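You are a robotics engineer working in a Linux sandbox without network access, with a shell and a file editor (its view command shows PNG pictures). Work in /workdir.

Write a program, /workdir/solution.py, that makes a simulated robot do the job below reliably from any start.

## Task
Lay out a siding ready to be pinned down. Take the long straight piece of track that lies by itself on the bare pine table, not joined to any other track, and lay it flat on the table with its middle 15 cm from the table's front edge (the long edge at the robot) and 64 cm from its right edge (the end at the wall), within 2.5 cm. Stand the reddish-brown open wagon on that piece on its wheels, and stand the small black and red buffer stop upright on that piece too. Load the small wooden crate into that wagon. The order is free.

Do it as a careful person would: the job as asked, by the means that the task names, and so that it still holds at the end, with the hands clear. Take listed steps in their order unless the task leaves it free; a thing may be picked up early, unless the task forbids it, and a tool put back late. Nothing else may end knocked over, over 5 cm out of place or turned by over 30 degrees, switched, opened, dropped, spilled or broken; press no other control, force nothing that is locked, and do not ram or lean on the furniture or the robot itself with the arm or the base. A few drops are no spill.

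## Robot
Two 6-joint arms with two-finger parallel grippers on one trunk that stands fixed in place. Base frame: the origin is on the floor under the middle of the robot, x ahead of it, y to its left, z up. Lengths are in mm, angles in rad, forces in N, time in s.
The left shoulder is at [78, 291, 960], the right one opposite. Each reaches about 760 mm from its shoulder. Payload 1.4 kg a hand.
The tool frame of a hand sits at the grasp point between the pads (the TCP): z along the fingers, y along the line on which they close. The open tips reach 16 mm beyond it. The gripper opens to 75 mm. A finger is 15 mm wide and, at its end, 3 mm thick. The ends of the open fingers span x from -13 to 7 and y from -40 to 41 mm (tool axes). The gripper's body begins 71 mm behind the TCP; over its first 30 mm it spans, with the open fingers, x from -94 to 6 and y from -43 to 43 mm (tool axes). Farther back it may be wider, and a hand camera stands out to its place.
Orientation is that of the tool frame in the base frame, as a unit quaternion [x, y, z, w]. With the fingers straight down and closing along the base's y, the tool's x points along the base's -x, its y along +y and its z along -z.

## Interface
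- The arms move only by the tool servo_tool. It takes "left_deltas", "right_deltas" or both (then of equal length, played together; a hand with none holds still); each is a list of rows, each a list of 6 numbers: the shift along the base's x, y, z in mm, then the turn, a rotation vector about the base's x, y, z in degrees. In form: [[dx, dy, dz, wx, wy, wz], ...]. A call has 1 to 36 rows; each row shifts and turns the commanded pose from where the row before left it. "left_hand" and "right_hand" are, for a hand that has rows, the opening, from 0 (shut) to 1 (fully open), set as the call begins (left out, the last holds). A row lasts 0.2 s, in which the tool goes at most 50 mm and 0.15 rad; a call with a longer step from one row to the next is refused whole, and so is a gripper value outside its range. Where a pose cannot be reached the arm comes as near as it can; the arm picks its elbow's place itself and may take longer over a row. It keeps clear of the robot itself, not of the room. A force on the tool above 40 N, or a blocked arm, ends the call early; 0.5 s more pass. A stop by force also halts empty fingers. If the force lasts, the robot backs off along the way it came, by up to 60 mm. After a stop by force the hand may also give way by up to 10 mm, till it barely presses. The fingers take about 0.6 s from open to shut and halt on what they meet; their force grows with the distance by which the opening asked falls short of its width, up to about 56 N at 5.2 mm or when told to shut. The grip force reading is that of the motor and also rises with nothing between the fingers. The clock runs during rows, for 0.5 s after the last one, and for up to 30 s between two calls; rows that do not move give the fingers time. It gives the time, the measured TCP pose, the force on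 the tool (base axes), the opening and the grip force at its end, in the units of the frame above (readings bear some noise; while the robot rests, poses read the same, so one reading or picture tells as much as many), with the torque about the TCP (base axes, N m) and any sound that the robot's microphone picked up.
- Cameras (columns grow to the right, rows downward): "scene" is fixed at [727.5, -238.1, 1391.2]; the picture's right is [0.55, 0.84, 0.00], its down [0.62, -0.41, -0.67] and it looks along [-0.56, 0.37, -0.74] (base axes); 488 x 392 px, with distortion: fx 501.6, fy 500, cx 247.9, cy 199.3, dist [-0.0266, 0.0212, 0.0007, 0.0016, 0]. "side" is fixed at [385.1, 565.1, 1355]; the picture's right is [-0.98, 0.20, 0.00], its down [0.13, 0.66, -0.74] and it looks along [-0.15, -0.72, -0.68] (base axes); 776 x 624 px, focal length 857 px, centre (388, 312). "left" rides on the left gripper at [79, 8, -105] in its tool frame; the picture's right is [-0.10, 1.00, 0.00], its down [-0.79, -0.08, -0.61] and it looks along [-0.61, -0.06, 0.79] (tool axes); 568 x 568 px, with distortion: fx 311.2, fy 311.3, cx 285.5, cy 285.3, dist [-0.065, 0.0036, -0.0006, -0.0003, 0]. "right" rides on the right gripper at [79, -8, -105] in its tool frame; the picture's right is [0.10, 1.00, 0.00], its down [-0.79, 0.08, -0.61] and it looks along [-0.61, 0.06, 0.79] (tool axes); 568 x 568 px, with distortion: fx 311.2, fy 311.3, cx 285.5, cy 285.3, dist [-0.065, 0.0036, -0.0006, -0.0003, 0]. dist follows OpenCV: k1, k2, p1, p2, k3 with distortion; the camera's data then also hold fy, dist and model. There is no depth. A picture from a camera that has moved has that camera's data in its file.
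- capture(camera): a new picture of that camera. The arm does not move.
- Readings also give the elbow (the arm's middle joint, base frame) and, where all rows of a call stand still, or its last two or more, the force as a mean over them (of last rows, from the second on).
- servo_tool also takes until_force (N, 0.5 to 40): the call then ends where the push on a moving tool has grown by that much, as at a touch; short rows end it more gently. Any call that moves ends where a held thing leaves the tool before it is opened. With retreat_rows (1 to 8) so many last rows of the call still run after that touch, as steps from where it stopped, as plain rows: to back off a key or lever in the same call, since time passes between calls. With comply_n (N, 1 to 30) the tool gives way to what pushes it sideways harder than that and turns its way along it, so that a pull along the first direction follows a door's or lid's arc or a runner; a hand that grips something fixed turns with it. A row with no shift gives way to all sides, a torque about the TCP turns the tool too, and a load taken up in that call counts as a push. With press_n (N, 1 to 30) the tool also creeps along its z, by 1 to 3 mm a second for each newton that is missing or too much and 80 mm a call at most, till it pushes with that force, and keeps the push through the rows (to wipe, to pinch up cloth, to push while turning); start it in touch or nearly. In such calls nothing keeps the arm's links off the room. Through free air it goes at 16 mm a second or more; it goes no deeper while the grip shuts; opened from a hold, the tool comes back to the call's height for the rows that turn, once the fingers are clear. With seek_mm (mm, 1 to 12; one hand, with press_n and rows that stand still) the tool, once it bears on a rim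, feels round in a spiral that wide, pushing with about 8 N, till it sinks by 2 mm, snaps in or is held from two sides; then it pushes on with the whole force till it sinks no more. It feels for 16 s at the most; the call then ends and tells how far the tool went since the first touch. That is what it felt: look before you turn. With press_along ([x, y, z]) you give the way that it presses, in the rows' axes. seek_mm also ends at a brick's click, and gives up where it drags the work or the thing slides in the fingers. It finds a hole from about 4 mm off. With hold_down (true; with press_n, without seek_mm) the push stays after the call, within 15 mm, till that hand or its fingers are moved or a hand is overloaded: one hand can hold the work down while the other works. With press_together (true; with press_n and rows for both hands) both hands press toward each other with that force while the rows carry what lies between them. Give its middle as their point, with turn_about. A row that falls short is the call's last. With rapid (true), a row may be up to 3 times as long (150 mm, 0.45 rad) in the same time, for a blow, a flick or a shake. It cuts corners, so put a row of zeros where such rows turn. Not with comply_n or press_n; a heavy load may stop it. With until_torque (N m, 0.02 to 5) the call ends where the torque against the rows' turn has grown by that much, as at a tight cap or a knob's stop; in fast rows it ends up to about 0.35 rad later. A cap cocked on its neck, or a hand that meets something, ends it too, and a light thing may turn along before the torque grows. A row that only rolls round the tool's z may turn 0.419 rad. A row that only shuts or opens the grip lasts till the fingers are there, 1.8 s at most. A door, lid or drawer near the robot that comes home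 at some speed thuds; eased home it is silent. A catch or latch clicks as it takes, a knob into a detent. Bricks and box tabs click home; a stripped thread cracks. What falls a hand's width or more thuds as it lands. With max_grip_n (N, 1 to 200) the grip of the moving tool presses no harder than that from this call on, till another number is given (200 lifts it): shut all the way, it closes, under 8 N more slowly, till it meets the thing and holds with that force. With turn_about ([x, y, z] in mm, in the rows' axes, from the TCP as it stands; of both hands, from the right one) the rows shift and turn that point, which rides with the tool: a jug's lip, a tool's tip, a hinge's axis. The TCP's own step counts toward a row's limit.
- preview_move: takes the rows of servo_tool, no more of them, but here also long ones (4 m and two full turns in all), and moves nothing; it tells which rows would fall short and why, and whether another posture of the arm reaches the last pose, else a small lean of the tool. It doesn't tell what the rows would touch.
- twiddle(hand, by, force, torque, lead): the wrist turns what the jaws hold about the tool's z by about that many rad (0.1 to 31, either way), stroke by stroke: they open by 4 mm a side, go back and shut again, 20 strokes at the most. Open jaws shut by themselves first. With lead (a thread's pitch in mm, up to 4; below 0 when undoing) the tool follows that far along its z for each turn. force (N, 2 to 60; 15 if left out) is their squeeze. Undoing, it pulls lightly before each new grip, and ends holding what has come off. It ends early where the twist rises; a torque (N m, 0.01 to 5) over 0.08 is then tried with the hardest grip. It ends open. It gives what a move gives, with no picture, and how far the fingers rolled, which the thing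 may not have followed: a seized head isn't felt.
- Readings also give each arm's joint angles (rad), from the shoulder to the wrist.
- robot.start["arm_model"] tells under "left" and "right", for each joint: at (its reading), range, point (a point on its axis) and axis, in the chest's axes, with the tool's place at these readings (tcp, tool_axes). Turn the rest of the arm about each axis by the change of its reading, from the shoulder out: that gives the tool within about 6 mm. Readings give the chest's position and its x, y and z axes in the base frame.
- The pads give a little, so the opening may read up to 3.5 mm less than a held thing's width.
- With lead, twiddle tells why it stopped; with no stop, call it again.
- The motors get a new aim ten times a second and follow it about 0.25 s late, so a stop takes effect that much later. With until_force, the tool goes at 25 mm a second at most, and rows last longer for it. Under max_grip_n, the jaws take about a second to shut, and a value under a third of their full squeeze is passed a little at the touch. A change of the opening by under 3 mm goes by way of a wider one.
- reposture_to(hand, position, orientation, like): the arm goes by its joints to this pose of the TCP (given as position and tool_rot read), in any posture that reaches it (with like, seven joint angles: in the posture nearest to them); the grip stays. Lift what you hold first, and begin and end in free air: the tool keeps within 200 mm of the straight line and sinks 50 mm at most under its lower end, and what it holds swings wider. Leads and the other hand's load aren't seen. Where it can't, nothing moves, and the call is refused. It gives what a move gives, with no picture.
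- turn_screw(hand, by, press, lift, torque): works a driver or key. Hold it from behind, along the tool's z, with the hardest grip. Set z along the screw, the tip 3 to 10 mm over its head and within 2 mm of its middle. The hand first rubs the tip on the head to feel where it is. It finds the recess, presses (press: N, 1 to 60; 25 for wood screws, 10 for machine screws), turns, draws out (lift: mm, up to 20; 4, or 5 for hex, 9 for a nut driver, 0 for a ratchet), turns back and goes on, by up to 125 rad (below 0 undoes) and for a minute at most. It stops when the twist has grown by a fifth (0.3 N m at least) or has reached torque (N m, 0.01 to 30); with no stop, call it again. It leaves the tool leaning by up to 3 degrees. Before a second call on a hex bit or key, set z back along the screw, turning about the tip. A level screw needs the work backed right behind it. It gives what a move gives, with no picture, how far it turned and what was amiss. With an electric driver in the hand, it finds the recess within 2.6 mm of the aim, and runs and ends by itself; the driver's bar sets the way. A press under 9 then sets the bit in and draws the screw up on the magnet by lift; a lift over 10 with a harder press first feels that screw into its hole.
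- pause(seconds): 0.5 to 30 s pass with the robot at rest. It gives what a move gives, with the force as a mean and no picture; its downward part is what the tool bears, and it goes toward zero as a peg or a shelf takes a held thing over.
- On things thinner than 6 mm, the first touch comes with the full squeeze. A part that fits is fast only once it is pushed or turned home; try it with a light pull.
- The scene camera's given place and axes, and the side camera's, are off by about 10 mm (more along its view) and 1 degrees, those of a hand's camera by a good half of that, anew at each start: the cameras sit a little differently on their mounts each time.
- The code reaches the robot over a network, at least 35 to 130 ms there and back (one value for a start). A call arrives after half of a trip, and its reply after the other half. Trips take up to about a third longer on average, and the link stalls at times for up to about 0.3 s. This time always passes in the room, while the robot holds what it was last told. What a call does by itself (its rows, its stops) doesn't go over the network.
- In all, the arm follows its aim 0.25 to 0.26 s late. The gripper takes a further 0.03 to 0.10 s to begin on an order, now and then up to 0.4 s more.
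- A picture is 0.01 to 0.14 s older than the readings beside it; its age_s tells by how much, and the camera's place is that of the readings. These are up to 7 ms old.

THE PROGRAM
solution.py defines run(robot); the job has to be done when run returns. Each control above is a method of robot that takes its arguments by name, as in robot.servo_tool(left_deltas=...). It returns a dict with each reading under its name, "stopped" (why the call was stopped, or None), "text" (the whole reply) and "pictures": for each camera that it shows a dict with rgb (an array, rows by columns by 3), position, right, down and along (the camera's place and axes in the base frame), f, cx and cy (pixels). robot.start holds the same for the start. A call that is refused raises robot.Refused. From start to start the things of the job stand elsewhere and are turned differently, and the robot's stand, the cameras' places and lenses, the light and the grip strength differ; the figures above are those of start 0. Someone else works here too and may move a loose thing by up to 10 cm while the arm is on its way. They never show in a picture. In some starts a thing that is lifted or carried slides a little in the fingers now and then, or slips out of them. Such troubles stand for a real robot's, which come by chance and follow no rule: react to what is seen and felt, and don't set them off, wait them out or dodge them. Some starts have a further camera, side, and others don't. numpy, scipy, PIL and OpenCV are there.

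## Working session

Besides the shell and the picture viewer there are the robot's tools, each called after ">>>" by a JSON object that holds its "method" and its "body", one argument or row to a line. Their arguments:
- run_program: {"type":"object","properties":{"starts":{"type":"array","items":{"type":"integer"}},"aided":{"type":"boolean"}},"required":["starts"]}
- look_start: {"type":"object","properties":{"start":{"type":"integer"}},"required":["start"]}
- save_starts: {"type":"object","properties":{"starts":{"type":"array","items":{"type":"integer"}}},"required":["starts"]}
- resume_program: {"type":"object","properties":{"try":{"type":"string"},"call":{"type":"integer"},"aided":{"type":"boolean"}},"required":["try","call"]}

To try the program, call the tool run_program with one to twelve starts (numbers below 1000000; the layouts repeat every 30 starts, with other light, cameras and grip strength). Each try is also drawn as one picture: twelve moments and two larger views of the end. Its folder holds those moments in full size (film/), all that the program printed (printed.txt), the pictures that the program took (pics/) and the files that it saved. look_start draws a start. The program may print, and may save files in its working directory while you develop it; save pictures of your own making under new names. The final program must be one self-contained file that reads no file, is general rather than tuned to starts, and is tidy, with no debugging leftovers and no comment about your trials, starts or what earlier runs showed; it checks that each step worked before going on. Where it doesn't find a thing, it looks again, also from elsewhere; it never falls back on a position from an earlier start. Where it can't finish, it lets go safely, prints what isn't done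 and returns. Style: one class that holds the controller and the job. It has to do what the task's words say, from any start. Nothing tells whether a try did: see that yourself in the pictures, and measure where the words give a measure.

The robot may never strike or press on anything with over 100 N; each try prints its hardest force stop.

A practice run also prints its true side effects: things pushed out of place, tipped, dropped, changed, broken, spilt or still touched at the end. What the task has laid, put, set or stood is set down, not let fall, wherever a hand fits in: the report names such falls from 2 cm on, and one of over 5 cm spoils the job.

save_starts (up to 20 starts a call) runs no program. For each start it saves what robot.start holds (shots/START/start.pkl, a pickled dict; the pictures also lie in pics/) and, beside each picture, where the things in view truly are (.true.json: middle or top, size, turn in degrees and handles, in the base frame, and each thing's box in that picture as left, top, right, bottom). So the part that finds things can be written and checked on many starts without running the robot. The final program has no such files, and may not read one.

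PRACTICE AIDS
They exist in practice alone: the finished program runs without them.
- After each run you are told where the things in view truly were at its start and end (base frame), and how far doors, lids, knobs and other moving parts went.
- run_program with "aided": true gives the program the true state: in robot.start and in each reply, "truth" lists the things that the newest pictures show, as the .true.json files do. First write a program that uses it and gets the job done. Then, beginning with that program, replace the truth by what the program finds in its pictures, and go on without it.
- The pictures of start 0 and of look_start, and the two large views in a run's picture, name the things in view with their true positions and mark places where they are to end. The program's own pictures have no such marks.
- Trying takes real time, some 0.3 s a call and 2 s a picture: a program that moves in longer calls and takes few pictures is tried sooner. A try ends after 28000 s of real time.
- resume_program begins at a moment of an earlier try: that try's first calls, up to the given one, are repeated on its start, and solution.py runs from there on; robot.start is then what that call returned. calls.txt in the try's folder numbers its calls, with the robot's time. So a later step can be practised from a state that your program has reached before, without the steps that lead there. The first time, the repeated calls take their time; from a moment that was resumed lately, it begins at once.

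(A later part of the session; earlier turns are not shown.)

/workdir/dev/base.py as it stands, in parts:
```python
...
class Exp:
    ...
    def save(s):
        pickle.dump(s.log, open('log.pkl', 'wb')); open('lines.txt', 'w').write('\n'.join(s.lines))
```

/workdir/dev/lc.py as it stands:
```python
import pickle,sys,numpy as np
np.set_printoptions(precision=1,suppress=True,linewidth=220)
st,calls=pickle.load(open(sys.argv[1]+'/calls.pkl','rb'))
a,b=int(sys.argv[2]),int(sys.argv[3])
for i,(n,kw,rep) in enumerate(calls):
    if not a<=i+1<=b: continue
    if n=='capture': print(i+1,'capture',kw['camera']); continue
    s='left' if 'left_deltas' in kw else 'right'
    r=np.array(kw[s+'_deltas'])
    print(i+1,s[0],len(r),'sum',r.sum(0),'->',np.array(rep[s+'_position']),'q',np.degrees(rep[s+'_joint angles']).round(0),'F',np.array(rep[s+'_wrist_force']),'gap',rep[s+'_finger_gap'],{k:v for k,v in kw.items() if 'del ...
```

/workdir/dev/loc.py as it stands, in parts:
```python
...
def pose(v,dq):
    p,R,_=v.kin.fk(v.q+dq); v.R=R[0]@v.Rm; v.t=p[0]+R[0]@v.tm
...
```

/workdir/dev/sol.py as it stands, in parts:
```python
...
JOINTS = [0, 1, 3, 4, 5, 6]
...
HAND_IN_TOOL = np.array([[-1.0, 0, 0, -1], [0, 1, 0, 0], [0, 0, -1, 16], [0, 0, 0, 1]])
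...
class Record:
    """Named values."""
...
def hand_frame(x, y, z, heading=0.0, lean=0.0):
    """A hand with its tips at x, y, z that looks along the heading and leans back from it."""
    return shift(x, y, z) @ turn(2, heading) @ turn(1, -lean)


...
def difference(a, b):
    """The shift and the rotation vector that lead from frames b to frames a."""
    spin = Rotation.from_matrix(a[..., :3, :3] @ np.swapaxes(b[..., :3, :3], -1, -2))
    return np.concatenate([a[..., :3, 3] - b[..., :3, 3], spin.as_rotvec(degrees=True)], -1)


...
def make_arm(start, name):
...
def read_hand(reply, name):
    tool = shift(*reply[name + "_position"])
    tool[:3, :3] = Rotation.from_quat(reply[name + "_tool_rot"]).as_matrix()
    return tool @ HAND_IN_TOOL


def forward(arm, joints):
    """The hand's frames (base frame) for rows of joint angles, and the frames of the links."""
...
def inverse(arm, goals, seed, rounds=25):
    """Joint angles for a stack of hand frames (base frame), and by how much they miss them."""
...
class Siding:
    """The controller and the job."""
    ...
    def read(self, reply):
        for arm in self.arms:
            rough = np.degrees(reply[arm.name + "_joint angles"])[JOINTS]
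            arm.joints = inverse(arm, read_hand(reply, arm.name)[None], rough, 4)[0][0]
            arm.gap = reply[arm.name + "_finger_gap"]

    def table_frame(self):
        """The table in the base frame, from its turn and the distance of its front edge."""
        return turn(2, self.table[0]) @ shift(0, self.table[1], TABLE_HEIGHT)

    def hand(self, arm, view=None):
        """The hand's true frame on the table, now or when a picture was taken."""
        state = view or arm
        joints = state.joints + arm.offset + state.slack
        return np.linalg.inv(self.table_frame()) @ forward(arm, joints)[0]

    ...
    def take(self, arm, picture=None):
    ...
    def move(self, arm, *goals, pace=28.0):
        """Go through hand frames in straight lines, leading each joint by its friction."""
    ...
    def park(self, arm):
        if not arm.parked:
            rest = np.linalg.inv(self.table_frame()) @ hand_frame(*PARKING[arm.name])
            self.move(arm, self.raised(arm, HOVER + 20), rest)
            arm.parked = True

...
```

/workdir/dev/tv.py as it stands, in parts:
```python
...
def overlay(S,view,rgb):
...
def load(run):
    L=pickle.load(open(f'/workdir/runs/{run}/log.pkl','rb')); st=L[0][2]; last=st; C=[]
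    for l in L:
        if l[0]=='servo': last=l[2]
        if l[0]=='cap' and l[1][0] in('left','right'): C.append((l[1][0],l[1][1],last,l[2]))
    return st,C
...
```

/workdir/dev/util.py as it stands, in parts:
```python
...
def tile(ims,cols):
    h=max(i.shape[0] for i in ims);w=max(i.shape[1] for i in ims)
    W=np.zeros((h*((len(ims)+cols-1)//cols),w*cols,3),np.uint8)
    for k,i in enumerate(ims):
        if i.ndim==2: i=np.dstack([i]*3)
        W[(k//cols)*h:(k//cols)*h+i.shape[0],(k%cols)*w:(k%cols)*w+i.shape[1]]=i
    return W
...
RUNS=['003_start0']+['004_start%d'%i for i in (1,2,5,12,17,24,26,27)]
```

```bash
cd /workdir/runs/006_start0; python3 - <<'E'
import pickle,sys,numpy as np
sys.path.insert(0,'/workdir/dev')
from sol import *
np.set_printoptions(precision=1,suppress=True,linewidth=220)
st,calls=pickle.load(open('calls.pkl','rb'))
for name in ('left','right'):
    arm=make_arm(st,name); print(arm.limits.T)
    cmd=read_hand(st,name)@np.linalg.inv(HAND_IN_TOOL); q=arm.home
    for i,(n,kw,rep) in enumerate(calls[:11]):
        if name+'_deltas' not in kw: continue
        for r in kw[name+'_deltas']:
            cmd[:3,3]+=r[:3]; cmd[:3,:3]=Rotation.from_rotvec(r[3:],degrees=True).as_matrix()@cmd[:3,:3]
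            q,m=inverse(arm,(cmd@HAND_IN_TOOL)[None],q); q=q[0]
        qm=np.degrees(rep[name+'_joint angles'])[JOINTS]
        print(name,i+1,'cmd',cmd[:3,3],'meas',np.array(rep[name+'_position']),'qcmd',q,m,'qmeas',qm,'fk-read',difference(forward(arm,qm)[0],read_hand(rep,name)))
E
```

```text
[[-148.  -88.    2.  -88.    2. -118.]
 [ 173.  118.  175.   88.  178.  118.]]
left 2 cmd [325.1 127.  946.9] meas [326.4 128.3 950.7] qcmd [ 34.4  15.4  94.1  66.3  88.5 -14.9] [0.] qmeas [ 34.1  14.8  93.8  66.6  88.6 -14.6] fk-read [-0.3  0.1  0.4 -0.1 -0.   0.1]
left 4 cmd [444.6  -8.9 938. ] meas [470.2 -28.2 943.4] qcmd [39.  62.7 17.5 87.8 88.1 -9.9] [0.] qmeas [38.9 61.6 19.1 79.3 88.3 -9.9] fk-read [ 0.7  0.1  0.6 -0.  -0.1  0.1]
left 6 cmd [205.2 450.5 998.3] meas [206.1 448.3 997.5] qcmd [-40.6   2.1 100.3  85.5  91.5 -20.5] [0.] qmeas [-40.3   1.6 100.7  85.2  91.2 -20.3] fk-read [-0.2  0.1  0.5  0.   0.   0.1]
[[-148.  -88.    2.  -88.    2. -118.]
 [ 173.  118.  175.   88.  178.  118.]]
right 1 cmd [ 229.6 -429.8 1000.5] meas [ 229.9 -429.1  999.9] qcmd [-34.6  -3.  103.   80.4  89.8 -14.7] [0.] qmeas [-34.3  -3.4 103.3  80.2  90.  -14.5] fk-read [-0.3 -0.   0.7 -0.1  0.   0.1]
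right 7 cmd [ 552.4 -141.8  917.2] meas [ 618.8 -121.3  946. ] qcmd [ 18.9  64.1  19.8  86.8 107.   66.9] [0.] qmeas [ 18.6  61.7  22.   68.9 106.5  66.7] fk-read [-0.3  0.6  0.3  0.1 -0.   0.1]
right 9 cmd [408.1 -59.8 831.6] meas [ 624.8 -120.1  908.7] qcmd [34.6 64.6 42.1 85.7 98.5 34.3] [0.] qmeas [ 18.5  62.9  28.   63.  106.5  66.7] fk-read [ 0.   0.3  0.1  0.   0.  -0. ]
right 10 cmd [408.1 -59.8 831.6] meas [ 595.6 -130.3  857.8] qcmd [34.6 64.6 42.1 85.7 98.5 34.3] [0.] qmeas [ 18.4  65.   32.9  65.9 106.5  66.7] fk-read [ 0.2 -0.4  0.1 -0.  -0.  -0.1]
right 11 cmd [  41.5 -358.8  977.7] meas [ 245.4 -426.7 1031.1] qcmd [  7.5 -40.5 138.3  88.  103.2 -24.9] [88.2] qmeas [-34.7  -2.1  94.5  85.2  86.  -13.5] fk-read [ 0.3 -0.3  0.7  0.  -0.1 -0. ]
```

```bash
cd /workdir; cat dev/sol.py > solution.py; cat >> solution.py <<'E'
def run(robot):
    np.set_printoptions(precision=1,suppress=True,linewidth=220)
    S=Siding(robot); L=[]
    S.table[:]=0,0
    S.park(S.right)
    arm=S.left
    for x,y,z,hd,lean in ((326,128,185,-48,5),(380,66,185,-48,8),(400,43,185,-48,10),(415,26,185,-48,10),(428,11,185,-48,10),(438,0,185,-48,10),(445,-8,185,-48,10),(400,43,185,-48,10),(380,66,185,-48,0),(370,66,220,-48,0),(390,66,220,-48,0)):
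        g=hand_frame(x,y,z,hd,lean)
        q=inverse(arm,(S.table_frame()@g)[None],arm.joints)[0][0]
        o=robot.servo_tool; rep=[None]
        class R:
            Refused=robot.Refused
            def servo_tool(s,**k): rep[0]=o(**k); return rep[0]
        S.robot=R()
        try: S.move(arm,g)
        except Trouble as e: L.append(str(e))
        r=rep[0]
        L.append('%s q %s meas %s miss %s F %s M %s'%((x,y,z),q,arm.joints,difference(g,S.hand(arm)),r['left_wrist_force'],r['left_moment']))
        L.append(r['text'][:300].replace('\n',' | '))
    open('log.txt','w').write('\n'.join(L))
    open('full.txt','w').write(r['text'])
E
```

```text
(no output)
```

>>> {"method": "run_program", "body": {
  "starts": [0],
  "aided": true
}}

```text
start 0: the program ran to its end; ended at 24 s after 12 calls; force stops 0; side effects: none; picture: runs/007_start0/film.png
truly, at the start (base frame, mm): long straight track middle [339.0, 28.0, 752.0], turned -45.0 degrees; open wagon middle [420.0, 113.0, 766.0], turned 142.0 degrees; buffer stop middle [363.0, 188.0, 759.0], turned -77.0 degrees; model crate middle [463.0, -34.0, 758.0], turned 149.0 degrees; brown wagon bed top [420.0, 113.0, 767.0], turned 142.0 degrees; curved track middle [450.0, 341.0, 762.0], turned -22.0 degrees; long straight track middle [185.0, 539.0, 762.0], turned -45.0 degrees
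truly, at the end (base frame, mm): long straight track middle [339.0, 28.0, 752.0], turned -45.0 degrees; open wagon middle [420.0, 113.0, 766.0], turned 142.0 degrees; buffer stop middle [363.0, 188.0, 759.0], turned -77.0 degrees; model crate middle [463.0, -34.0, 758.0], turned 149.0 degrees; brown wagon bed top [420.0, 113.0, 767.0], turned 142.0 degrees; curved track middle [450.0, 341.0, 762.0], turned -22.0 degrees; track tester middle [718.0, 32.0, 758.0], turned -31.0 degrees; speed knob middle [747.0, -147.0, 804.0], turned to 0.0 degrees (shut 0.0, open 270.0)
truly, parts that move: speed knob turns from 0 (shut) to 270 (open) degrees: 0 at the start, 0 to 0 on the way, 0 at the end; direction switch turns from -22 (shut) to 22 (open) degrees: -22 at the start, -22 to -22 on the way, -22 at the end
```

```bash
cd /workdir/runs/007_start0; cat log.txt | cut -c1-330; echo; head -c 1500 full.txt
```

```text
(326, 128, 185) q [ 34.1  14.3  94.4  66.4  88.8 -13.9] meas [ 34.1  14.3  94.4  66.4  88.9 -13.6] miss [-0.  -0.  -0.2 -0.1  0.  -0.3] F [0.1, 0.2, 1.1] M [0.02, 0.01, 0.03]
clock: 8.1 | left_position: [324.4, 129.8, 951.1] | left_tool_rot: [0.404, 0.914, -0.017, 0.04] | left_wrist_force: [0.1, 0.2, 1.1] | left_moment: [0.02, 0.01, 0.03] | left_finger_gap: 74.9 | left_gripper_force: 0.1 | left_joint angles: [0.595, 0.25, 0.0, 1.646, 1.161, 1.553, -0.236] | left_elbow: [131.1, 252.0, 12
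(380, 66, 185) q [ 36.7  29.8  72.8  69.6  88.4 -11.2] meas [ 36.6  29.9  72.6  69.8  88.4 -11.5] miss [-0.4 -0.9  0.3 -0.1 -0.2  0.1] F [-4.3, 4.4, -1.5] M [-0.01, -0.06, -0.06]
clock: 10.2 | left_position: [378.3, 69.3, 950.4] | left_tool_rot: [0.407, 0.911, -0.028, 0.062] | left_wrist_force: [-4.3, 4.4, -1.5] | left_moment: [-0.01, -0.06, -0.06] | left_finger_gap: 74.9 | left_gripper_force: 0.0 | left_joint angles: [0.637, 0.522, 0.0, 1.267, 1.218, 1.543, -0.199] | left_elbow: [182.1, 21
(400, 43, 185) q [ 37.4  35.3  64.1  70.8  88.2 -10.5] meas [ 37.4  35.1  64.2  70.7  88.  -10.5] miss [ 0.7  0.1 -0.7  0.2 -0.   0.1] F [-0.5, 1.7, -0.5] M [0.05, -0.03, -0.04]
clock: 11.6 | left_position: [396.8, 45.7, 951.3] | left_tool_rot: [0.406, 0.91, -0.037, 0.08] | left_wrist_force: [-0.5, 1.7, -0.5] | left_moment: [0.05, -0.03, -0.04] | left_finger_gap: 74.9 | left_gripper_force: 0.1 | left_joint angles: [0.653, 0.613, 0.0, 1.122, 1.234, 1.536, -0.183] | left_elbow: [196.0, 196.0
(415, 26, 185) q [37.9 42.1 52.7 75.3 88.3 -9.9] meas [38.  41.9 53.2 74.9 88.4 -9.7] miss [ 0.   0.4 -0.3  0.1  0.3 -0.1] F [-1.6, 1.3, 0.1] M [-0.03, 0.01, -0.06]
clock: 13.1 | left_position: [412.4, 28.4, 950.9] | left_tool_rot: [0.404, 0.91, -0.035, 0.082] | left_wrist_force: [-1.6, 1.3, 0.1] | left_moment: [-0.03, 0.01, -0.06] | left_finger_gap: 74.9 | left_gripper_force: 0.0 | left_joint angles: [0.663, 0.733, 0.0, 0.925, 1.309, 1.543, -0.171] | left_elbow: [215.1, 179.0
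(428, 11, 185) q [38.4 49.9 39.  81.2 88.3 -9.5] meas [38.4 49.6 39.7 80.6 88.4 -9.5] miss [-0.9  0.   0.7  0.1  0.3 -0. ] F [-8.6, 8.2, -3.9] M [-0.03, -0.02, -0.04]
clock: 14.7 | left_position: [426.3, 13.8, 949.9] | left_tool_rot: [0.405, 0.91, -0.035, 0.082] | left_wrist_force: [-8.6, 8.2, -3.9] | left_moment: [-0.03, -0.02, -0.04] | left_finger_gap: 74.9 | left_gripper_force: 0.0 | left_joint angles: [0.668, 0.869, 0.0, 0.684, 1.412, 1.543, -0.166] | left_elbow: [234.0, 163
(438, 0, 185) q [38.7 61.3 17.1 88.  88.4 -9.2] meas [38.7 60.2 18.8 79.7 88.2 -9.3] miss [-38.   31.2  -7.9   7.3   8.8   0.1] F [-5.3, 4.5, -3.7] M [-0.65, -0.78, -0.05]
clock: 16.8 | left_position: [471.2, -26.5, 957.4] | left_tool_rot: [0.402, 0.897, -0.062, 0.175] | left_wrist_force: [-5.3, 4.5, -3.7] | left_moment: [-0.65, -0.78, -0.05] | left_finger_gap: 74.9 | left_gripper_force: 0.0 | left_joint angles: [0.674, 1.044, 0.0, 0.342, 1.384, 1.539, -0.162] | left_elbow: [253.9, 1
(445, -8, 185) q [38.9 66.2 17.  88.  88.4 -9. ] meas [38.8 61.6 26.  81.2 88.2 -9.2] miss [-7.6  5.7 38.9  1.   0.9  0.2] F [7.5, -4.6, 0.0] M [-0.46, -0.53, -0.04]
clock: 17.8 | left_position: [449.8, -10.6, 911.6] | left_tool_rot: [0.406, 0.908, -0.04, 0.09] | left_wrist_force: [7.5, -4.6, 0.0] | left_moment: [-0.46, -0.53, -0.04] | left_finger_gap: 74.9 | left_gripper_force: 0.0 | left_joint angles: [0.677, 1.075, 0.0, 0.452, 1.419, 1.539, -0.161] | left_elbow: [257.0, 142.
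(400, 43, 185) q [ 37.4  35.3  64.1  70.8  88.2 -10.5] meas [ 37.4  34.4  63.8  77.3  88.4 -10.5] miss [ 22.1 -17.1  -8.6  -3.4  -4.1   0. ] F [2.0, -2.1, 0.2] M [0.04, -0.02, -0.02]
clock: 20.7 | left_position: [376.5, 62.0, 959.5] | left_tool_rot: [0.406, 0.913, -0.023, 0.035] | left_wrist_force: [2.0, -2.1, 0.2] | left_moment: [0.04, -0.02, -0.02] | left_finger_gap: 74.9 | left_gripper_force: 0.0 | left_joint angles: [0.653, 0.6, 0.0, 1.112, 1.351, 1.541, -0.182] | left_elbow: [194.0, 196.9,
(380, 66, 185) q [ 37.3  39.5  58.1  82.4  90.  -10.7] meas [ 37.3  38.8  58.7  82.1  90.  -10.6] miss [ 0.3 -0.5 -2.3  0.3  0.4 -0.1] F [-5.5, 3.9, -1.9] M [-0.06, 0.0, 0.01]
clock: 21.9 | left_position: [378.9, 67.3, 953.3] | left_tool_rot: [0.406, 0.914, -0.001, 0.004] | left_wrist_force: [-5.5, 3.9, -1.9] | left_moment: [-0.06, 0.0, 0.01] | left_finger_gap: 74.9 | left_gripper_force: 0.0 | left_joint angles: [0.651, 0.679, 0.0, 1.019, 1.436, 1.571, -0.185] | left_elbow: [207.9, 187.0
(370, 66, 220) q [38.1 38.9 50.9 88.  90.  -9.9] meas [ 38.   38.9  51.3  85.8  90.2 -10. ] miss [-15.3  10.1   3.8   2.3   3.2   0.1] F [-2.6, 3.2, -2.9] M [-0.18, -0.15, -0.06]
clock: 23.2 | left_position: [383.7, 57.3, 982.1] | left_tool_rot: [0.407, 0.913, -0.007, 0.034] | left_wrist_force: [-2.6, 3.2, -2.9] | left_moment: [-0.18, -0.15, -0.06] | left_finger_gap: 74.9 | left_gripper_force: 0.1 | left_joint angles: [0.663, 0.679, 0.0, 0.894, 1.499, 1.574, -0.176] | left_elbow: [206.1, 18
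(390, 66, 220) q [ 36.6  45.5  39.   88.   90.  -11.4] meas [ 37.5  40.7  47.6  85.5  90.2 -10.6] miss [-9.2 15.6  1.8  3.6  5.   0.1] F [-6.1, 3.3, -3.1] M [-0.13, -0.2, 0.03]
clock: 24.4 | left_position: [397.1, 52.2, 984.0] | left_tool_rot: [0.407, 0.912, -0.011, 0.053] | left_wrist_force: [-6.1, 3.3, -3.1] | left_moment: [-0.13, -0.2, 0.03] | left_finger_gap: 74.9 | left_gripper_force: 0.0 | left_joint angles: [0.654, 0.71, 0.0, 0.829, 1.492, 1.573, -0.185] | left_elbow: [212.8, 183.0

clock: 24.4
left_position: [397.1, 52.2, 984.0]
left_tool_rot: [0.407, 0.912, -0.011, 0.053]
left_wrist_force: [-6.1, 3.3, -3.1]
left_moment: [-0.13, -0.2, 0.03]
left_finger_gap: 74.9
left_gripper_force: 0.0
left_joint angles: [0.654, 0.71, 0.0, 0.829, 1.492, 1.573, -0.185]
left_elbow: [212.8, 183.0, 1160.0]
left hand out of reach, approached as far as the arm can: row 3 (row 3: joint 4 at its end (1 is at the shoulder); short by 12.0 mm and 0.017 rad)
right_position: [228.8, -428.9, 1000.4]
right_tool_rot: [0.174, 0.985, 0.002, 0.0]
right_wrist_force: [-1.2, 1.4, -0.7]
right_moment: [-0.03, 0.0, 0.0]
right_finger_gap: 74.9
right_gripper_force: 0.0
right_joint angles: [-0.602, -0.065, 0.0, 1.806, 1.4, 1.567, -0.253]
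right_elbow: [62.9, -302.1, 1223.1]
left joints allow a turn about the tool's z of: [1.92, -2.269]
chest position: [0.0, 0.1, 960.3]
chest axes: [[1.0, 0.0, 0.0], [0.0, 1.0, 0.0], [0.0, 0.0, 1.0]]
```

```bash
cd /workdir; python3 - <<'E'
import pickle
st,calls=pickle.load(open('runs/006_start0/calls.pkl','rb'))
print([c[2]['stopped'] for c in calls[16:20]])
open('solution.py','w').write('def run(robot):\n    r=robot.servo_tool(**%r)\n    print("\\n".join(l[:400] for l in r["text"].split("\\n") if not l.startswith(("left_","chest"))))\n    print(r["stopped"])\n'%(calls[19][1],))
import numpy as np
np.set_printoptions(precision=1,suppress=True,linewidth=220)
print(np.array(calls[19][1]['right_deltas'])[:5])
E
```

```text
['stopped in row 23 (right hand): the force on the tool passed its limit at 41 N (the readings are from after the stop); the commanded pose is now the measured one', None, None, None]
[[-0.2 -0.1 19.4 -0.   0.  -0. ]
 [-0.2 -0.1 19.4  0.  -0.   0. ]
 [-3.4 -6.4  1.1  1.1  0.5 -0.2]
 [-2.6 -6.8  3.9  1.1  0.2 -0.2]
 [-3.4 -8.8  4.9  1.4  0.2 -0.2]]
```

>>> {"method": "resume_program", "body": {
  "try": "006_start0",
  "call": 19
}}

```text
start 0: the program ran to its end; ended at 52 s after 1 calls; force stops 3, the hardest at 41 N; side effects: none; picture: runs/008_start0/film.png
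truly, at the start (base frame, mm): long straight track middle [339.0, 28.0, 752.0], turned -45.0 degrees; open wagon middle [420.0, 113.0, 766.0], turned 142.0 degrees; buffer stop middle [363.0, 188.0, 759.0], turned -77.0 degrees; model crate middle [463.0, -34.0, 758.0], turned 149.0 degrees; brown wagon bed top [420.0, 113.0, 767.0], turned 142.0 degrees; curved track middle [450.0, 341.0, 762.0], turned -22.0 degrees; long straight track middle [185.0, 539.0, 762.0], turned -45.0 degrees
truly, at the end (base frame, mm): long straight track middle [339.0, 28.0, 752.0], turned -45.0 degrees; open wagon middle [420.0, 113.0, 766.0], turned 142.0 degrees; buffer stop middle [363.0, 188.0, 759.0], turned -77.0 degrees; model crate middle [463.0, -34.0, 758.0], turned 149.0 degrees; brown wagon bed top [420.0, 113.0, 767.0], turned 142.0 degrees; long straight track middle [185.0, 539.0, 762.0], turned -45.0 degrees; model locomotive middle [111.0, 613.0, 791.0], turned -45.0 degrees; curved track middle [450.0, 341.0, 762.0], turned -22.0 degrees; thin-nosed pliers middle [238.0, 730.0, 765.0], turned 17.0 degrees; speed knob middle [747.0, -147.0, 804.0], turned to 0.0 degrees (shut 0.0, open 270.0); pliers handle middle [236.0, 748.0, 765.0], turned to 11.0 degrees (shut 11.0, open 0.0); train controller middle [764.0, -155.0, 773.0], turned -45.0 degrees; track tester middle [718.0, 32.0, 758.0], turned -31.0 degrees; direction switch middle [789.0, -187.0, 812.0], turned to -22.0 degrees (shut -22.0, open 22.0); pin hammer middle [677.0, 473.0, 768.0], turned -21.0 degrees
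truly, parts that move: speed knob turns from 0 (shut) to 270 (open) degrees: 0 at the start, 0 to 0 on the way, 0 at the end; direction switch turns from -22 (shut) to 22 (open) degrees: -22 at the start, -22 to -22 on the way, -22 at the end; pliers handle turns from 11 (shut) to 0 (open) degrees: 11 at the start, 11 to 11 on the way, 11 at the end
clock: 52.2
right_position: [349.7, -143.5, 809.3]
right_tool_rot: [0.22, 0.939, -0.25, -0.086]
right_wrist_force: [-0.1, -1.7, -3.7]
right_moment: [0.46, -0.91, 0.01]
right_finger_gap: 74.9
right_gripper_force: 0.1
right_joint angles: [0.508, 0.929, 0.0, 1.299, 1.393, 1.817, 1.028]
right_elbow: [262.0, -187.9, 1118.2]
right hand out of reach, approached as far as the arm can: row 1 (row 1: joint 4 at its end (1 is at the shoulder); short by 7.0 mm and 0.0 rad)
right joints allow a turn about the tool's z of: [0.873, -0.349]
stops so far: 3, the hardest at 41 N
None
```

View /workdir/runs/007_start0/film.png

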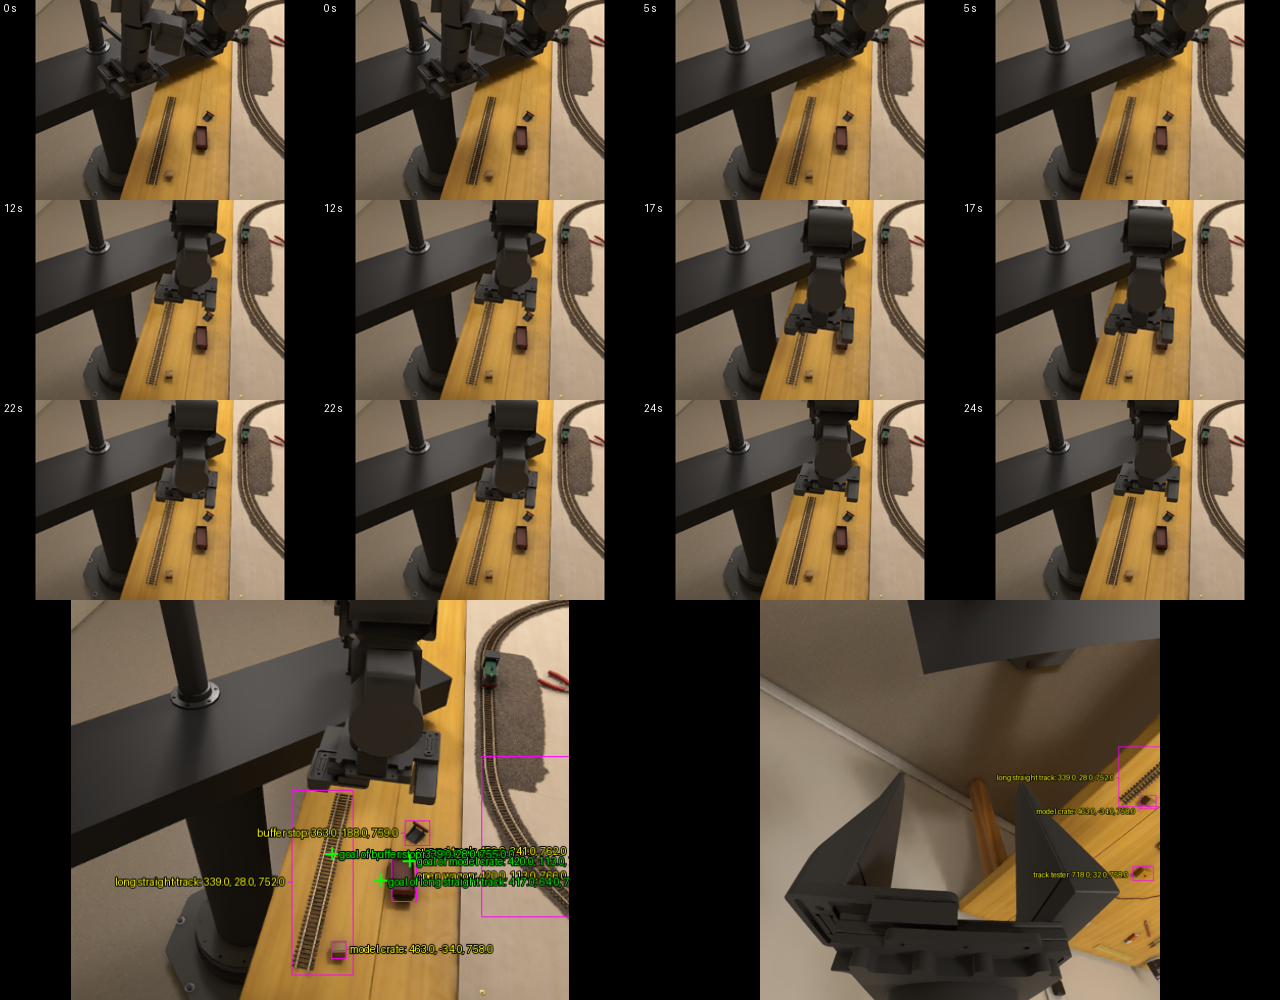

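```bash
cd /workdir/runs/006_start0; python3 /workdir/dev/lc.py . 31 139 | grep ' r ' | cut -c1-200 | head -50; python3 - <<'E'
import pickle,numpy as np
st,calls=pickle.load(open('calls.pkl','rb'))
for k,v in st['arm_model']['right'].items(): print(k,v)
E
```

```text
36 r 18 sum [201.6  11.5  43.5   7.5 -35.5 -27.3] -> [ 348.5 -143.8  827.8] q [ 29.  49.   0.  76.  80. 104.  59.] F [ 1.8  1.6 -3.8] gap 74.9  
38 r 18 sum [122.5 115.6  19.4  27.5 -13.1  11.5] -> [401.7 -95.6 846.9] q [30. 52.  0. 61. 79. 99. 52.] F [-10.   -7.   -3.6] gap 74.9  
40 r 19 sum [-171.5 -334.6  159.    13.7   -7.6    0.8] -> [ 199.7 -445.6 1013.8] q [-36.  -4.   0. 102.  85.  98. -17.] F [ 1.3  0.4 -1.2] gap 74.9  
46 r 25 sum [344.3 313.6 -97.3  -5.6 -24.4 -17. ] -> [ 607.9 -111.4  937.2] q [ 20.  63.   0.  22.  69. 105.  57.] F [-19.8  -8.4 -11.4] gap 74.9  
48 r 15 sum [-143.7   80.   -81.3   -5.6   29.4   46.3] -> [ 603.3 -115.8  863.4] q [ 20.  69.   0.  24.  67. 105.  57.] F [-16.7  -6.6  -3.6] gap 74.9  stopped in row 1 (right hand): the force on the
49 r 2 sum [ 0.  0.  0.  0. -0.  0.] -> [ 599.2 -116.6  847.7] q [ 20.  67.   0.  30.  64. 105.  57.] F [-1.   0.  -1.3] gap 74.9  stopped in row 2 (right hand): the force on the tool passed its limit
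50 r 21 sum [-370.2 -312.8  156.2    5.3   24.1   17.8] -> [ 242.  -427.8 1021.1] q [-34.  -3.   0.  98.  83.  88. -13.] F [ 3.8 -1.5  2.9] gap 74.9  
56 r 30 sum [ 113.9  364.7 -412.   -32.2   15.2    3.3] -> [ 372.  -162.6  761. ] q [ 28.  65.   0.  66.  76. 106.  34.] F [ 0.6 -3.2 -6.4] gap 74.6  stopped in row 23 (right hand): the force on the t
57 r 8 sum [ 1.6  0.8 66.9  0.3 -0.5  0. ] -> [ 393.3 -146.9  802.6] q [ 27.  58.   0.  64.  78. 106.  42.] F [ 5.9  1.8 -5.1] gap 71.8  
58 r 2 sum [0. 0. 0. 0. 0. 0.] -> [ 393.6 -146.8  803.1] q [ 27.  58.   0.  64.  79. 106.  42.] F [ 2.3  0.9 -3.9] gap 74.6 {'right_hand': 1.0} 
59 r 19 sum [-166.4 -283.5  196.6   22.1  -12.4   -9.7] -> [ 398.5 -144.8  818.3] q [ 27.  56.   0.  64.  79. 106.  42.] F [ 2.5  0.2 -4.3] gap 74.6  
65 r 16 sum [ -50.6   81.5 -216.2  -11.8   -1.6   -8.2] -> [ 397.  -145.4  822.1] q [ 27.  55.   0.  65.  79. 106.  42.] F [ 2.3 -0.7 -3.6] gap 74.6  
67 r 17 sum [-125.2  115.4 -216.1    5.4   23.6   21.9] -> [ 396.  -145.6  829.1] q [ 27.  54.   0.  65.  79. 106.  42.] F [-1.6 -1.7 -4.2] gap 74.6  
69 r 18 sum [-166.  -284.4  176.6   21.2  -11.    -9.2] -> [ 394.8 -146.9  837.5] q [ 27.  52.   0.  66.  79. 106.  42.] F [-3.3 -3.  -3.8] gap 74.6  
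75 r 16 sum [157.8  14.7  32.9   7.1 -32.5 -41.7] -> [ 431.9 -144.4  849.7] q [ 25.  52.   0.  60.  79. 106.  49.] F [-8.7 -4.4 -3.2] gap 74.6  
77 r 14 sum [ 40.9 115.9   2.8  20.6  -2.9   8.2] -> [455.5 -91.7 851.3] q [27. 57.  0. 50. 77. 99. 46.] F [-10.3  -7.4  -4.1] gap 74.6  
79 r 18 sum [-225.3 -338.5  154.9    9.6   -0.1   -1.6] -> [ 194.3 -450.7 1011.9] q [-37.  -3.   0. 103.  85. 100. -18.] F [ 1.1  0.8 -2.5] gap 74.6  
85 r 25 sum [ 345.4  323.8 -116.9   -6.3  -23.8  -15.9] -> [ 596.8 -102.9  923.5] q [ 21.  62.   0.  25.  69. 104.  57.] F [-12.7  -6.3  -6.4] gap 74.6  
87 r 15 sum [-138.4   73.3  -83.    -5.    28.7   45.4] -> [609.1 -97.7 885.1] q [ 21.  65.   0.  29.  62. 104.  57.] F [ 2.2  1.  -2.7] gap 74.6  stopped in row 3 (right hand): the force on the tool 
88 r 2 sum [-0. -0.  0. -0.  0.  0.] -> [ 578.7 -108.2  839.6] q [ 21.  66.   0.  34.  65. 104.  57.] F [ 2.3  1.3 -3.8] gap 74.6  stopped in row 2 (right hand): the force on the tool passed its limit
89 r 20 sum [-349.8 -321.1  164.2    5.9   20.3   16.6] -> [ 240.5 -429.  1020.1] q [-35.  -3.   0.  98.  83.  87. -14.] F [ 3.2 -0.7  1.6] gap 74.6  
95 r 30 sum [ 113.2  370.3 -410.2  -32.3   15.4    4. ] -> [ 327.  -159.2  756. ] q [ 29.  63.   0.  75.  78. 105.  60.] F [-2.8 -1.5  2.9] gap 71.5  stopped in row 23 (right hand): the force on the t
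96 r 8 sum [ 1.7  0.9 70.   0.3 -0.5  0. ] -> [ 337.3 -152.3  798.9] q [ 29.  54.   0.  77.  80. 105.  61.] F [-0.6 -2.  -4.8] gap 71.5  
97 r 2 sum [0. 0. 0. 0. 0. 0.] -> [ 338.  -151.7  800.4] q [ 29.  54.   0.  77.  80. 105.  61.] F [ 1.1 -0.8 -4. ] gap 74.6 {'right_hand': 1.0} 
98 r 22 sum [-111.  -278.7  199.7   28.6  -18.4    3.8] -> [ 341.3 -149.8  808.3] q [ 29.  53.   0.  77.  80. 105.  61.] F [-2.7 -2.4 -4.1] gap 74.6  
104 r 18 sum [   5.5   85.5 -206.    -4.2   -2.6    7.1] -> [ 343.3 -148.8  812. ] q [ 29.  52.   0.  76.  80. 105.  61.] F [ 1.6  0.3 -4.6] gap 74.6  
106 r 18 sum [ -71.8  118.7 -206.4   16.2   22.8   34.7] -> [ 341.6 -150.2  817.6] q [ 29.  51.   0.  78.  80. 105.  61.] F [ 5.1  2.8 -4.3] gap 74.6  
108 r 21 sum [-111.6 -279.7  187.7   27.7  -17.5    4.3] -> [ 342.  -149.6  820.9] q [ 29.  50.   0.  78.  80. 105.  61.] F [ 2.6  1.5 -4.3] gap 74.6  
114 r 19 sum [208.6  19.2  42.4   8.4 -36.1 -25.1] -> [ 339.8 -150.5  824.1] q [ 29.  49.   0.  78.  80. 105.  61.] F [ 3.7  1.1 -3.3] gap 74.6  
116 r 19 sum [130.2 123.1  21.6  29.1 -14.1  13.2] -> [ 365.9 -126.2  839.4] q [ 29.  49.   0.  72.  80. 102.  57.] F [-6.8 -4.5 -2.3] gap 74.6  
118 r 20 sum [-131.4 -306.   170.2   19.9  -14.2    3.6] -> [ 208.8 -444.4 1020.7] q [-35.  -4.   0. 100.  85.  97. -17.] F [ 0.   0.2 -1.5] gap 74.6  
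124 r 24 sum [ 335.6  320.9 -113.4   -4.4  -21.5  -16.7] -> [ 593.8 -106.5  848.8] q [ 21.  72.   0.  21.  70. 105.  57.] F [-16.6  -6.1  -1.4] gap 74.6  stopped in row 24 (right hand): the force on t
125 r 2 sum [ 0.  0. -0. -0.  0.  0.] -> [ 605.5 -102.9  866.2] q [ 21.  67.   0.  27.  64. 105.  57.] F [-29.7 -12.8  -3.3] gap 74.6  
126 r 2 sum [0. 0. 0. 0. 0. 0.] -> [ 572.  -116.2  810.8] q [ 21.  70.   0.  33.  66. 105.  57.] F [-7.  -3.3 -2.8] gap 74.6 {'right_hand': 1.0} stopped in row 2 (right hand): the force on the tool pa
127 r 28 sum [-338.6 -315.2  197.2    7.3   15.7   17.2] -> [ 577.5 -115.   834.4] q [ 21.  68.   0.  32.  67. 105.  57.] F [12.9  5.3  0.1] gap 74.6  stopped in row 5 (right hand): the force on the t
128 r 2 sum [0. 0. 0. 0. 0. 0.] -> [ 573.3 -116.6  827.1] q [ 21.  68.   0.  32.  67. 105.  57.] F [12.9  5.5 -0.9] gap 74.6  
129 r 2 sum [0. 0. 0. 0. 0. 0.] -> [ 573.3 -116.6  827.1] q [ 21.  68.   0.  32.  67. 105.  57.] F [12.6  5.1 -0.7] gap 74.6 {'right_hand': 1.0} 
130 r 23 sum [-339.9 -314.8  180.9    7.    16.5   17.3] -> [ 576.4 -114.6  835.4] q [ 21.  67.   0.  33.  67. 105.  57.] F [-1.7 -1.3 -1.4] gap 74.6  stopped in row 3 (right hand): the force on the t
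131 r 2 sum [0. 0. 0. 0. 0. 0.] -> [ 572.4 -115.7  826.4] q [ 21.  69.   0.  32.  68. 105.  57.] F [12.   5.2 -0.8] gap 74.6  
132 r 2 sum [0. 0. 0. 0. 0. 0.] -> [ 572.4 -115.7  826.5] q [ 21.  69.   0.  32.  68. 105.  57.] F [12.2  4.4 -0.6] gap 74.6 {'right_hand': 1.0} 
133 r 24 sum [-339.  -315.7  181.5    7.1   16.4   17.1] -> [ 575.7 -114.6  832.6] q [ 21.  67.   0.  33.  66. 105.  57.] F [ 2.9  1.8 -2.3] gap 74.6  stopped in row 4 (right hand): the force on the t
134 r 2 sum [-0.  -0.   1.2 -0.   0.   0. ] -> [ 570.  -117.   824.5] q [ 21.  68.   0.  33.  67. 105.  57.] F [ 1.5  0.2 -2.8] gap 74.6  
135 r 2 sum [0. 0. 0. 0. 0. 0.] -> [ 570.1 -117.   824.7] q [ 21.  68.   0.  33.  67. 105.  57.] F [ 1.4  0.7 -2.7] gap 74.6 {'right_hand': 1.0} 
136 r 24 sum [-336.7 -314.4  182.6    7.4   15.9   17.1] -> [ 572.7 -115.   822.5] q [ 21.  69.   0.  33.  67. 105.  57.] F [ 4.2  1.6 -1.4] gap 74.6  stopped in row 4 (right hand): the force on the t
137 r 3 sum [-1.2 -0.5  7.3 -0.2  0.4  0. ] -> [ 568.7 -116.8  833. ] q [ 21.  67.   0.  35.  67. 105.  57.] F [-30.3 -13.1  -8. ] gap 74.6  
138 r 2 sum [0. 0. 0. 0. 0. 0.] -> [ 564.4 -118.3  820.5] q [ 21.  68.   0.  34.  68. 105.  57.] F [13.7  5.6 -0.4] gap 74.6 {'right_hand': 1.0} stopped in row 1 (right hand): the force on the tool pa
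139 r 24 sum [-331.  -313.1  187.5    8.    14.7   17. ] -> [ 580.2 -113.7  840.3] q [ 21.  67.   0.  32.  67. 105.  57.] F [11.   5.4 -0.1] gap 74.6  stopped in row 5 (right hand): the force on the t
at [0.79831, 0.35343, 0.0, 1.43431, 1.34565, 1.57184, 0.80529]
range [[-2.58309, 3.01942], [-1.53589, 2.05949], [0.0, 0.0], [0.03491, 3.05433], [-1.53589, 1.53589], [0.03491, 3.10669], [-2.05949, 2.05949]]
point [[60.0, -300.0, -40.9], [73.9, -285.7, 0.0], [73.9, -285.7, 0.0], [137.7, -220.2, 247.7], [313.7, -39.6, 253.5], [341.7, -10.9, 179.9], [314.4, -39.0, 144.2]]
axis [[0.0, 0.0, 1.0], [-0.7161, 0.698, 0.0], [0.0, 0.0, 0.0], [-0.7161, 0.698, 0.0], [-0.7161, 0.698, 0.0], [-0.6979, -0.7161, -0.0081], [0.0064, 0.0051, -1.0]]
slides [False, False, False, False, False, False, False]
tcp [271.2, -38.1, 13.0]
tool_axes [[-1.0, 0.0071, -0.0063], [0.0071, 1.0, 0.0052], [0.0064, 0.0051, -1.0]]
```

```bash
cd /workdir; cat dev/util.py | head -40; cat dev/tv.py | head -50; ls runs/006_start0/pics | head; ls runs/004_start1
```

```text
import numpy as np, cv2, pickle, json, glob
from scipy.spatial.transform import Rotation as Rot
def camRT(p):
    R=np.array([p['right'],p['down'],p['along']],float).T
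    U,_,V=np.linalg.svd(R)
    return U@V,np.array(p['position'],float)
def Kd(p):
    return np.array([[p['f'],0,p['cx']],[0,p.get('fy',p['f']),p['cy']],[0,0,1.]]),np.array(p.get('dist',[0]*5),float)
def proj(p,X,R=None,t=None):
    if R is None: R,t=camRT(p)
    K,d=Kd(p); Xc=(np.asarray(X,float).reshape(-1,3)-t)@R
    return cv2.projectPoints(Xc,np.zeros(3),np.zeros(3),K,d)[0].reshape(-1,2)
def boxpts(c,size,yaw,z0,z1):
    a=np.radians(yaw);u=np.array([np.cos(a),np.sin(a),0]);v=np.array([-np.sin(a),np.cos(a),0])
    return np.array([np.r_[c[:2],z]+u*i*size[0]/2+v*j*size[1]/2 for z in(z0,z1) for i,j in((-1,-1),(1,-1),(1,1),(-1,1))])
def drawbox(im,uv,col,s=1):
    E=[(0,1),(1,2),(2,3),(3,0),(4,5),(5,6),(6,7),(7,4),(0,4),(1,5),(2,6),(3,7)]
    for a,b in E: cv2.line(im,tuple(np.int32((uv[a]+.5)*s*16-8)),tuple(np.int32((uv[b]+.5)*s*16-8)),col,1,cv2.LINE_AA,4)
def save(name,rgb): cv2.imwrite(name,np.ascontiguousarray(rgb[...,::-1]))
def tile(ims,cols):
    h=max(i.shape[0] for i in ims);w=max(i.shape[1] for i in ims)
    W=np.zeros((h*((len(ims)+cols-1)//cols),w*cols,3),np.uint8)
    for k,i in enumerate(ims):
        if i.ndim==2: i=np.dstack([i]*3)
        W[(k//cols)*h:(k//cols)*h+i.shape[0],(k%cols)*w:(k%cols)*w+i.shape[1]]=i
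    return W
def loadcaps(run):
    L=pickle.load(open(f'/workdir/runs/{run}/log.pkl','rb'))
    out=[];last=L[0][2]
    for l in L:
        if l[0]=='servo': last=l[2]
        if l[0]=='cap':
            c,tag=l[1]; out.append(dict(cam=c,tag=tag,pic=l[2]['pictures'][c],truth=l[2].get('truth'),read=last))
    return L[0][2],out
RUNS=['003_start0']+['004_start%d'%i for i in (1,2,5,12,17,24,26,27)]
# offline test of the perception on recorded experiments
import sys,pickle,time
from sol import *
from util import save,tile,RUNS
np.set_printoptions(suppress=True,linewidth=200,precision=1)
def overlay(S,view,rgb):
    im=rgb.copy(); im[view.hidden>0]=im[view.hidden>0]//4*3
    S.aim_view(view)
    def seg(T,a,b,col):
        P=carry(T,a+np.linspace(0,1,60)[:,None]*(b-a)); P=P[P[:,2]>25]
        if len(P)>1: cv2.polylines(im,[np.int32(np.clip(project(view,P),-2e3,2e3)*16)],False,col,1,cv2.LINE_AA,4)
    for body in S.marks+list(S.things):
        if not body.known: continue
        T=S.to_camera(view,body); col=(0,255,255) if body in S.marks else (0,255,0) if body in view.seen else (255,0,255) if body.held else (255,255,255)
        for a,b,k in body.lines: seg(T,a,b,col)
        for c,k in body.parts:
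            if body is S.track:
                seg(T,c[0],c[2],col); seg(T,c[4],c[6],col); continue
            if carry(T,c)[:,2].min()>10:
                for i,j in outline(view,T,c): seg(T,c[i],c[j],col)
    return im
def load(run):
    L=pickle.load(open(f'/workdir/runs/{run}/log.pkl','rb')); st=L[0][2]; last=st; C=[]
    for l in L:
        if l[0]=='servo': last=l[2]
        if l[0]=='cap' and l[1][0] in('left','right'): C.append((l[1][0],l[1][1],last,l[2]))
    return st,C
def boot(run):
    st,C=load(run); R=Record(start=st); S=Siding(R)
    v0=[S.take(a,st['pictures'][a.name]) for a in S.arms]
    ls=[S.front_edge_in(v) for v in v0]; S.table[:]=max(ls)[1:]
    views=[];rg=[]
    for h,tag,read,rep in C:
        if read[h+'_position'][2]>890 and read[h+'_finger_gap']>74:
            S.read(read); views.append(S.take(getattr(S,h),rep['pictures'][h])); rg.append(rep['pictures'][h]['rgb'])
    views+=v0; rg+=[st['pictures'][a.name]['rgb'] for a in S.arms]
    for a in S.arms: S.calibrate(a,[v for v in views if v.arm is a])
    t=time.time(); sup=S.chart(views)
    tr=[t for t in st['truth'] if t['name'][:4]=='long' and t['centre'][2]<755][0]['centre']
    print(run,np.round(ls,0).tolist(),S.table,'true d %.0f'%((tr[0]+tr[1])*.7071-70),'seam %.1f board %.1f end %.0f right %.0f (true %.0f)'%(S.seam.pose[1],S.board.pose[1],S.board_end.pose[0],S.right_edge.pose[0],(tr[0]-tr[1])*.7071+670),sup,'%.1fs'%(time.time()-t),S.left.mount_error)
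    return S,st,C,views,rg
if __name__=='__main__':
    for run in RUNS:
        S,st,C,views,rg=boot(run)
        if run==RUNS[2]: save('../m.png',tile([overlay(S,v,r) for v,r in zip(views,rg)][:6],3))
000_left.json
000_left.png
000_right.json
000_right.png
000_scene.json
000_scene.png
000_side.json
000_side.png
004_left.json
004_left.png
calls.txt
film
film.png
log.pkl
pics
printed.txt
solution.py
```

```bash
cd /workdir/dev; python3 - <<'E'
from tv import *
rows=[]
for run in RUNS+['005_start0']:
    L=pickle.load(open(f'/workdir/runs/{run}/log.pkl','rb'))
    for l in L:
        if l[0]=='servo':
            r=l[2]
            for h in('left','right'):
                q=np.degrees(r[h+'_joint angles'])[JOINTS]
                rows.append(np.r_[h=='left',q,r[h+'_moment'],r[h+'_position']])
rows=np.unique(np.round(rows,1),axis=0)
m=np.linalg.norm(rows[:,7:10],axis=1)
print(len(rows)); print(rows[np.argsort(-m)[:14]]); print(); 
s=rows[(rows[:,4]>76)&(rows[:,2]>25)]; print(s[np.argsort(-s[:,4])][:25])
E
python3 - <<'E'
import sys; sys.path.insert(0,'/workdir/dev')
from tv import *
import glob
run='/workdir/runs/006_start0'
st,calls=pickle.load(open(run+'/calls.pkl','rb'))
print(sorted(glob.glob(run+'/pics/*.png'))[:8])
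S=Siding(Record(start=st)); S.table[:]=-45,190
S.front.known=S.seam.known=S.board.known=True; S.seam.pose[1]=164; S.board.pose[:3]=400,273,10
ims=[]
for i,f in ((3,'004_left'),(5,'006_left'),(8,'009_right')):
    S.read(calls[i-2][2]); n=f[4:]; p=calls[i-1][2]['pictures'][n]; p['rgb']=cv2.imread(run+'/pics/'+f+'.png')[...,::-1].copy()
    v=S.take(getattr(S,n),p); ims.append(overlay(S,v,p['rgb']))
save('/workdir/m.png',tile(ims,3))
E
```

```text
509
[[   0.    -5.3   29.7   62.1   81.5   90.2   18.5   -0.1   -0.7    0.   443.8 -322.3  998.1]
 [   1.    49.8   60.    50.2   60.8   90.4    4.5    0.     0.1   -0.1  376.9  -78.4  819.3]
 [   0.   -33.9   -3.2  103.6   79.9   90.2  -13.6   -0.1   -0.    -0.1  230.7 -427.7  998.2]
 [   0.   -33.9   -3.2  103.6   79.9   90.2  -13.6   -0.1   -0.    -0.1  230.8 -427.8  998.2]
 [   1.    36.3   54.3   60.    64.9   89.7   37.7   -0.1    0.1   -0.   407.3   10.4  827.6]
 [   1.    37.8   58.7   50.1   56.1   85.   -18.3    0.1    0.     0.1  469.8  -18.5  831.6]
 [   1.    29.4   37.    87.    56.8   90.2    2.3    0.    -0.1   -0.1  380.2  118.7  843.9]
 [   1.    35.5   39.3   57.9   77.8   89.4   -4.6   -0.1   -0.    -0.1  398.9   60.   949.8]
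 [   1.   -34.4   -3.1  103.    80.4   90.3  -14.4    0.1    0.1    0.   229.4  430.7 1000.5]
 [   1.   -34.4   -2.2  102.4   79.6   90.1  -14.1    0.1    0.     0.1  235.   433.2  999.5]
 [   1.   -34.3   -3.   102.5   80.8   90.1  -14.2    0.     0.1    0.1  230.9  429.8 1002.5]
 [   1.   -34.2   -3.1  103.1   80.    90.3  -14.2    0.1   -0.     0.1  231.3  430.9 1000.1]
 [   1.    21.6   41.    89.7   50.1   90.    73.3    0.1    0.    -0.1  418.4  112.6  805.2]
 [   1.    17.5   14.5  114.3   51.7   89.9   91.2   -0.     0.1   -0.1  345.3  163.6  868.5]]

[[   0.    -5.3   29.7   62.1   81.5   90.2   18.5   -0.1   -0.7    0.   443.8 -322.3  998.1]
 [   0.    29.7   58.9   40.    80.6   89.9   86.1    0.    -0.     0.   469.3  -16.   877.5]
 [   0.    30.6   59.2   40.1   80.2   90.1   -7.7   -0.     0.     0.   456.4  -72.9  873.9]
 [   1.    35.6   40.6   54.5   79.7   89.3   -4.6   -0.     0.1   -0.   402.    57.3  955.6]
 [   0.    30.1   57.8   42.1   79.6   89.9   81.3    0.    -0.     0.   462.5  -15.9  877.4]
 [   0.    38.9   59.3   40.9   79.5   89.9   36.9   -0.    -0.    -0.   405.    12.2  870.1]
 [   0.    44.8   66.7   28.9   78.8   95.7   43.5   -0.     0.     0.1  407.9   64.7  855.7]
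 [   1.    35.4   39.2   56.8   78.7   89.4   -4.5    0.     0.    -0.   399.4   60.8  955.3]
 [   1.    35.5   39.6   56.9   78.6   89.2   -4.8   -0.     0.    -0.   399.1   59.9  951.8]
 [   0.    38.4   64.2   38.    78.5   89.9  -21.7    0.     0.     0.   435.   -23.1  841.8]
 [   1.    35.5   39.    57.3   78.4   89.3   -4.6   -0.1   -0.    -0.   398.6   60.5  954.8]
 [   1.    35.4   39.1   57.5   78.3   89.2   -4.8   -0.     0.    -0.   398.6   61.   953. ]
 [   1.    35.5   39.3   57.1   78.2   89.4   -4.5   -0.     0.     0.   400.2   60.   952.9]
 [   1.    23.2   68.1   30.3   78.1   96.4   51.8    0.    -0.     0.   517.3   87.   837.9]
 [   1.    35.3   39.2   57.4   78.    89.4   -4.9    0.     0.    -0.1  400.5   61.1  952.7]
 [   1.    35.5   39.3   57.9   77.8   89.4   -4.6   -0.1   -0.    -0.1  398.9   60.   949.8]
 [   0.    44.4   58.4   44.4   76.7   90.   -79.2   -0.     0.    -0.   441.1   12.2  862.1]
 [   0.    43.8   62.3   33.8   76.6   93.7   31.1    0.1   -0.    -0.   410.9   52.5  872.3]
 [   0.    45.7   59.    44.3   76.6   90.   -93.     0.    -0.    -0.   441.6   28.1  857.4]
 [   1.    34.8   57.5   45.8   76.2   90.    94.4   -0.    -0.    -0.   445.7  -21.5  863.9]
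 [   0.    46.5   64.1   35.3   76.1   95.8   45.2    0.    -0.1   -0.   391.7   70.5  850. ]]
['/workdir/runs/006_start0/pics/000_left.png', '/workdir/runs/006_start0/pics/000_right.png', '/workdir/runs/006_start0/pics/000_scene.png', '/workdir/runs/006_start0/pics/000_side.png', '/workdir/runs/006_start0/pics/004_left.png', '/workdir/runs/006_start0/pics/007_left.png', '/workdir/runs/006_start0/pics/012_right.png', '/workdir/runs/006_start0/pics/018_left.png'][ WARN:0@0.299] global loadsave.cpp:275 findDecoder imread_('/workdir/runs/006_start0/pics/006_left.png'): can't open/read file: check file path/integrity
Traceback (most recent call last):
  File "<stdin>", line 11, in <module>
TypeError: 'NoneType' object is not subscriptable
```

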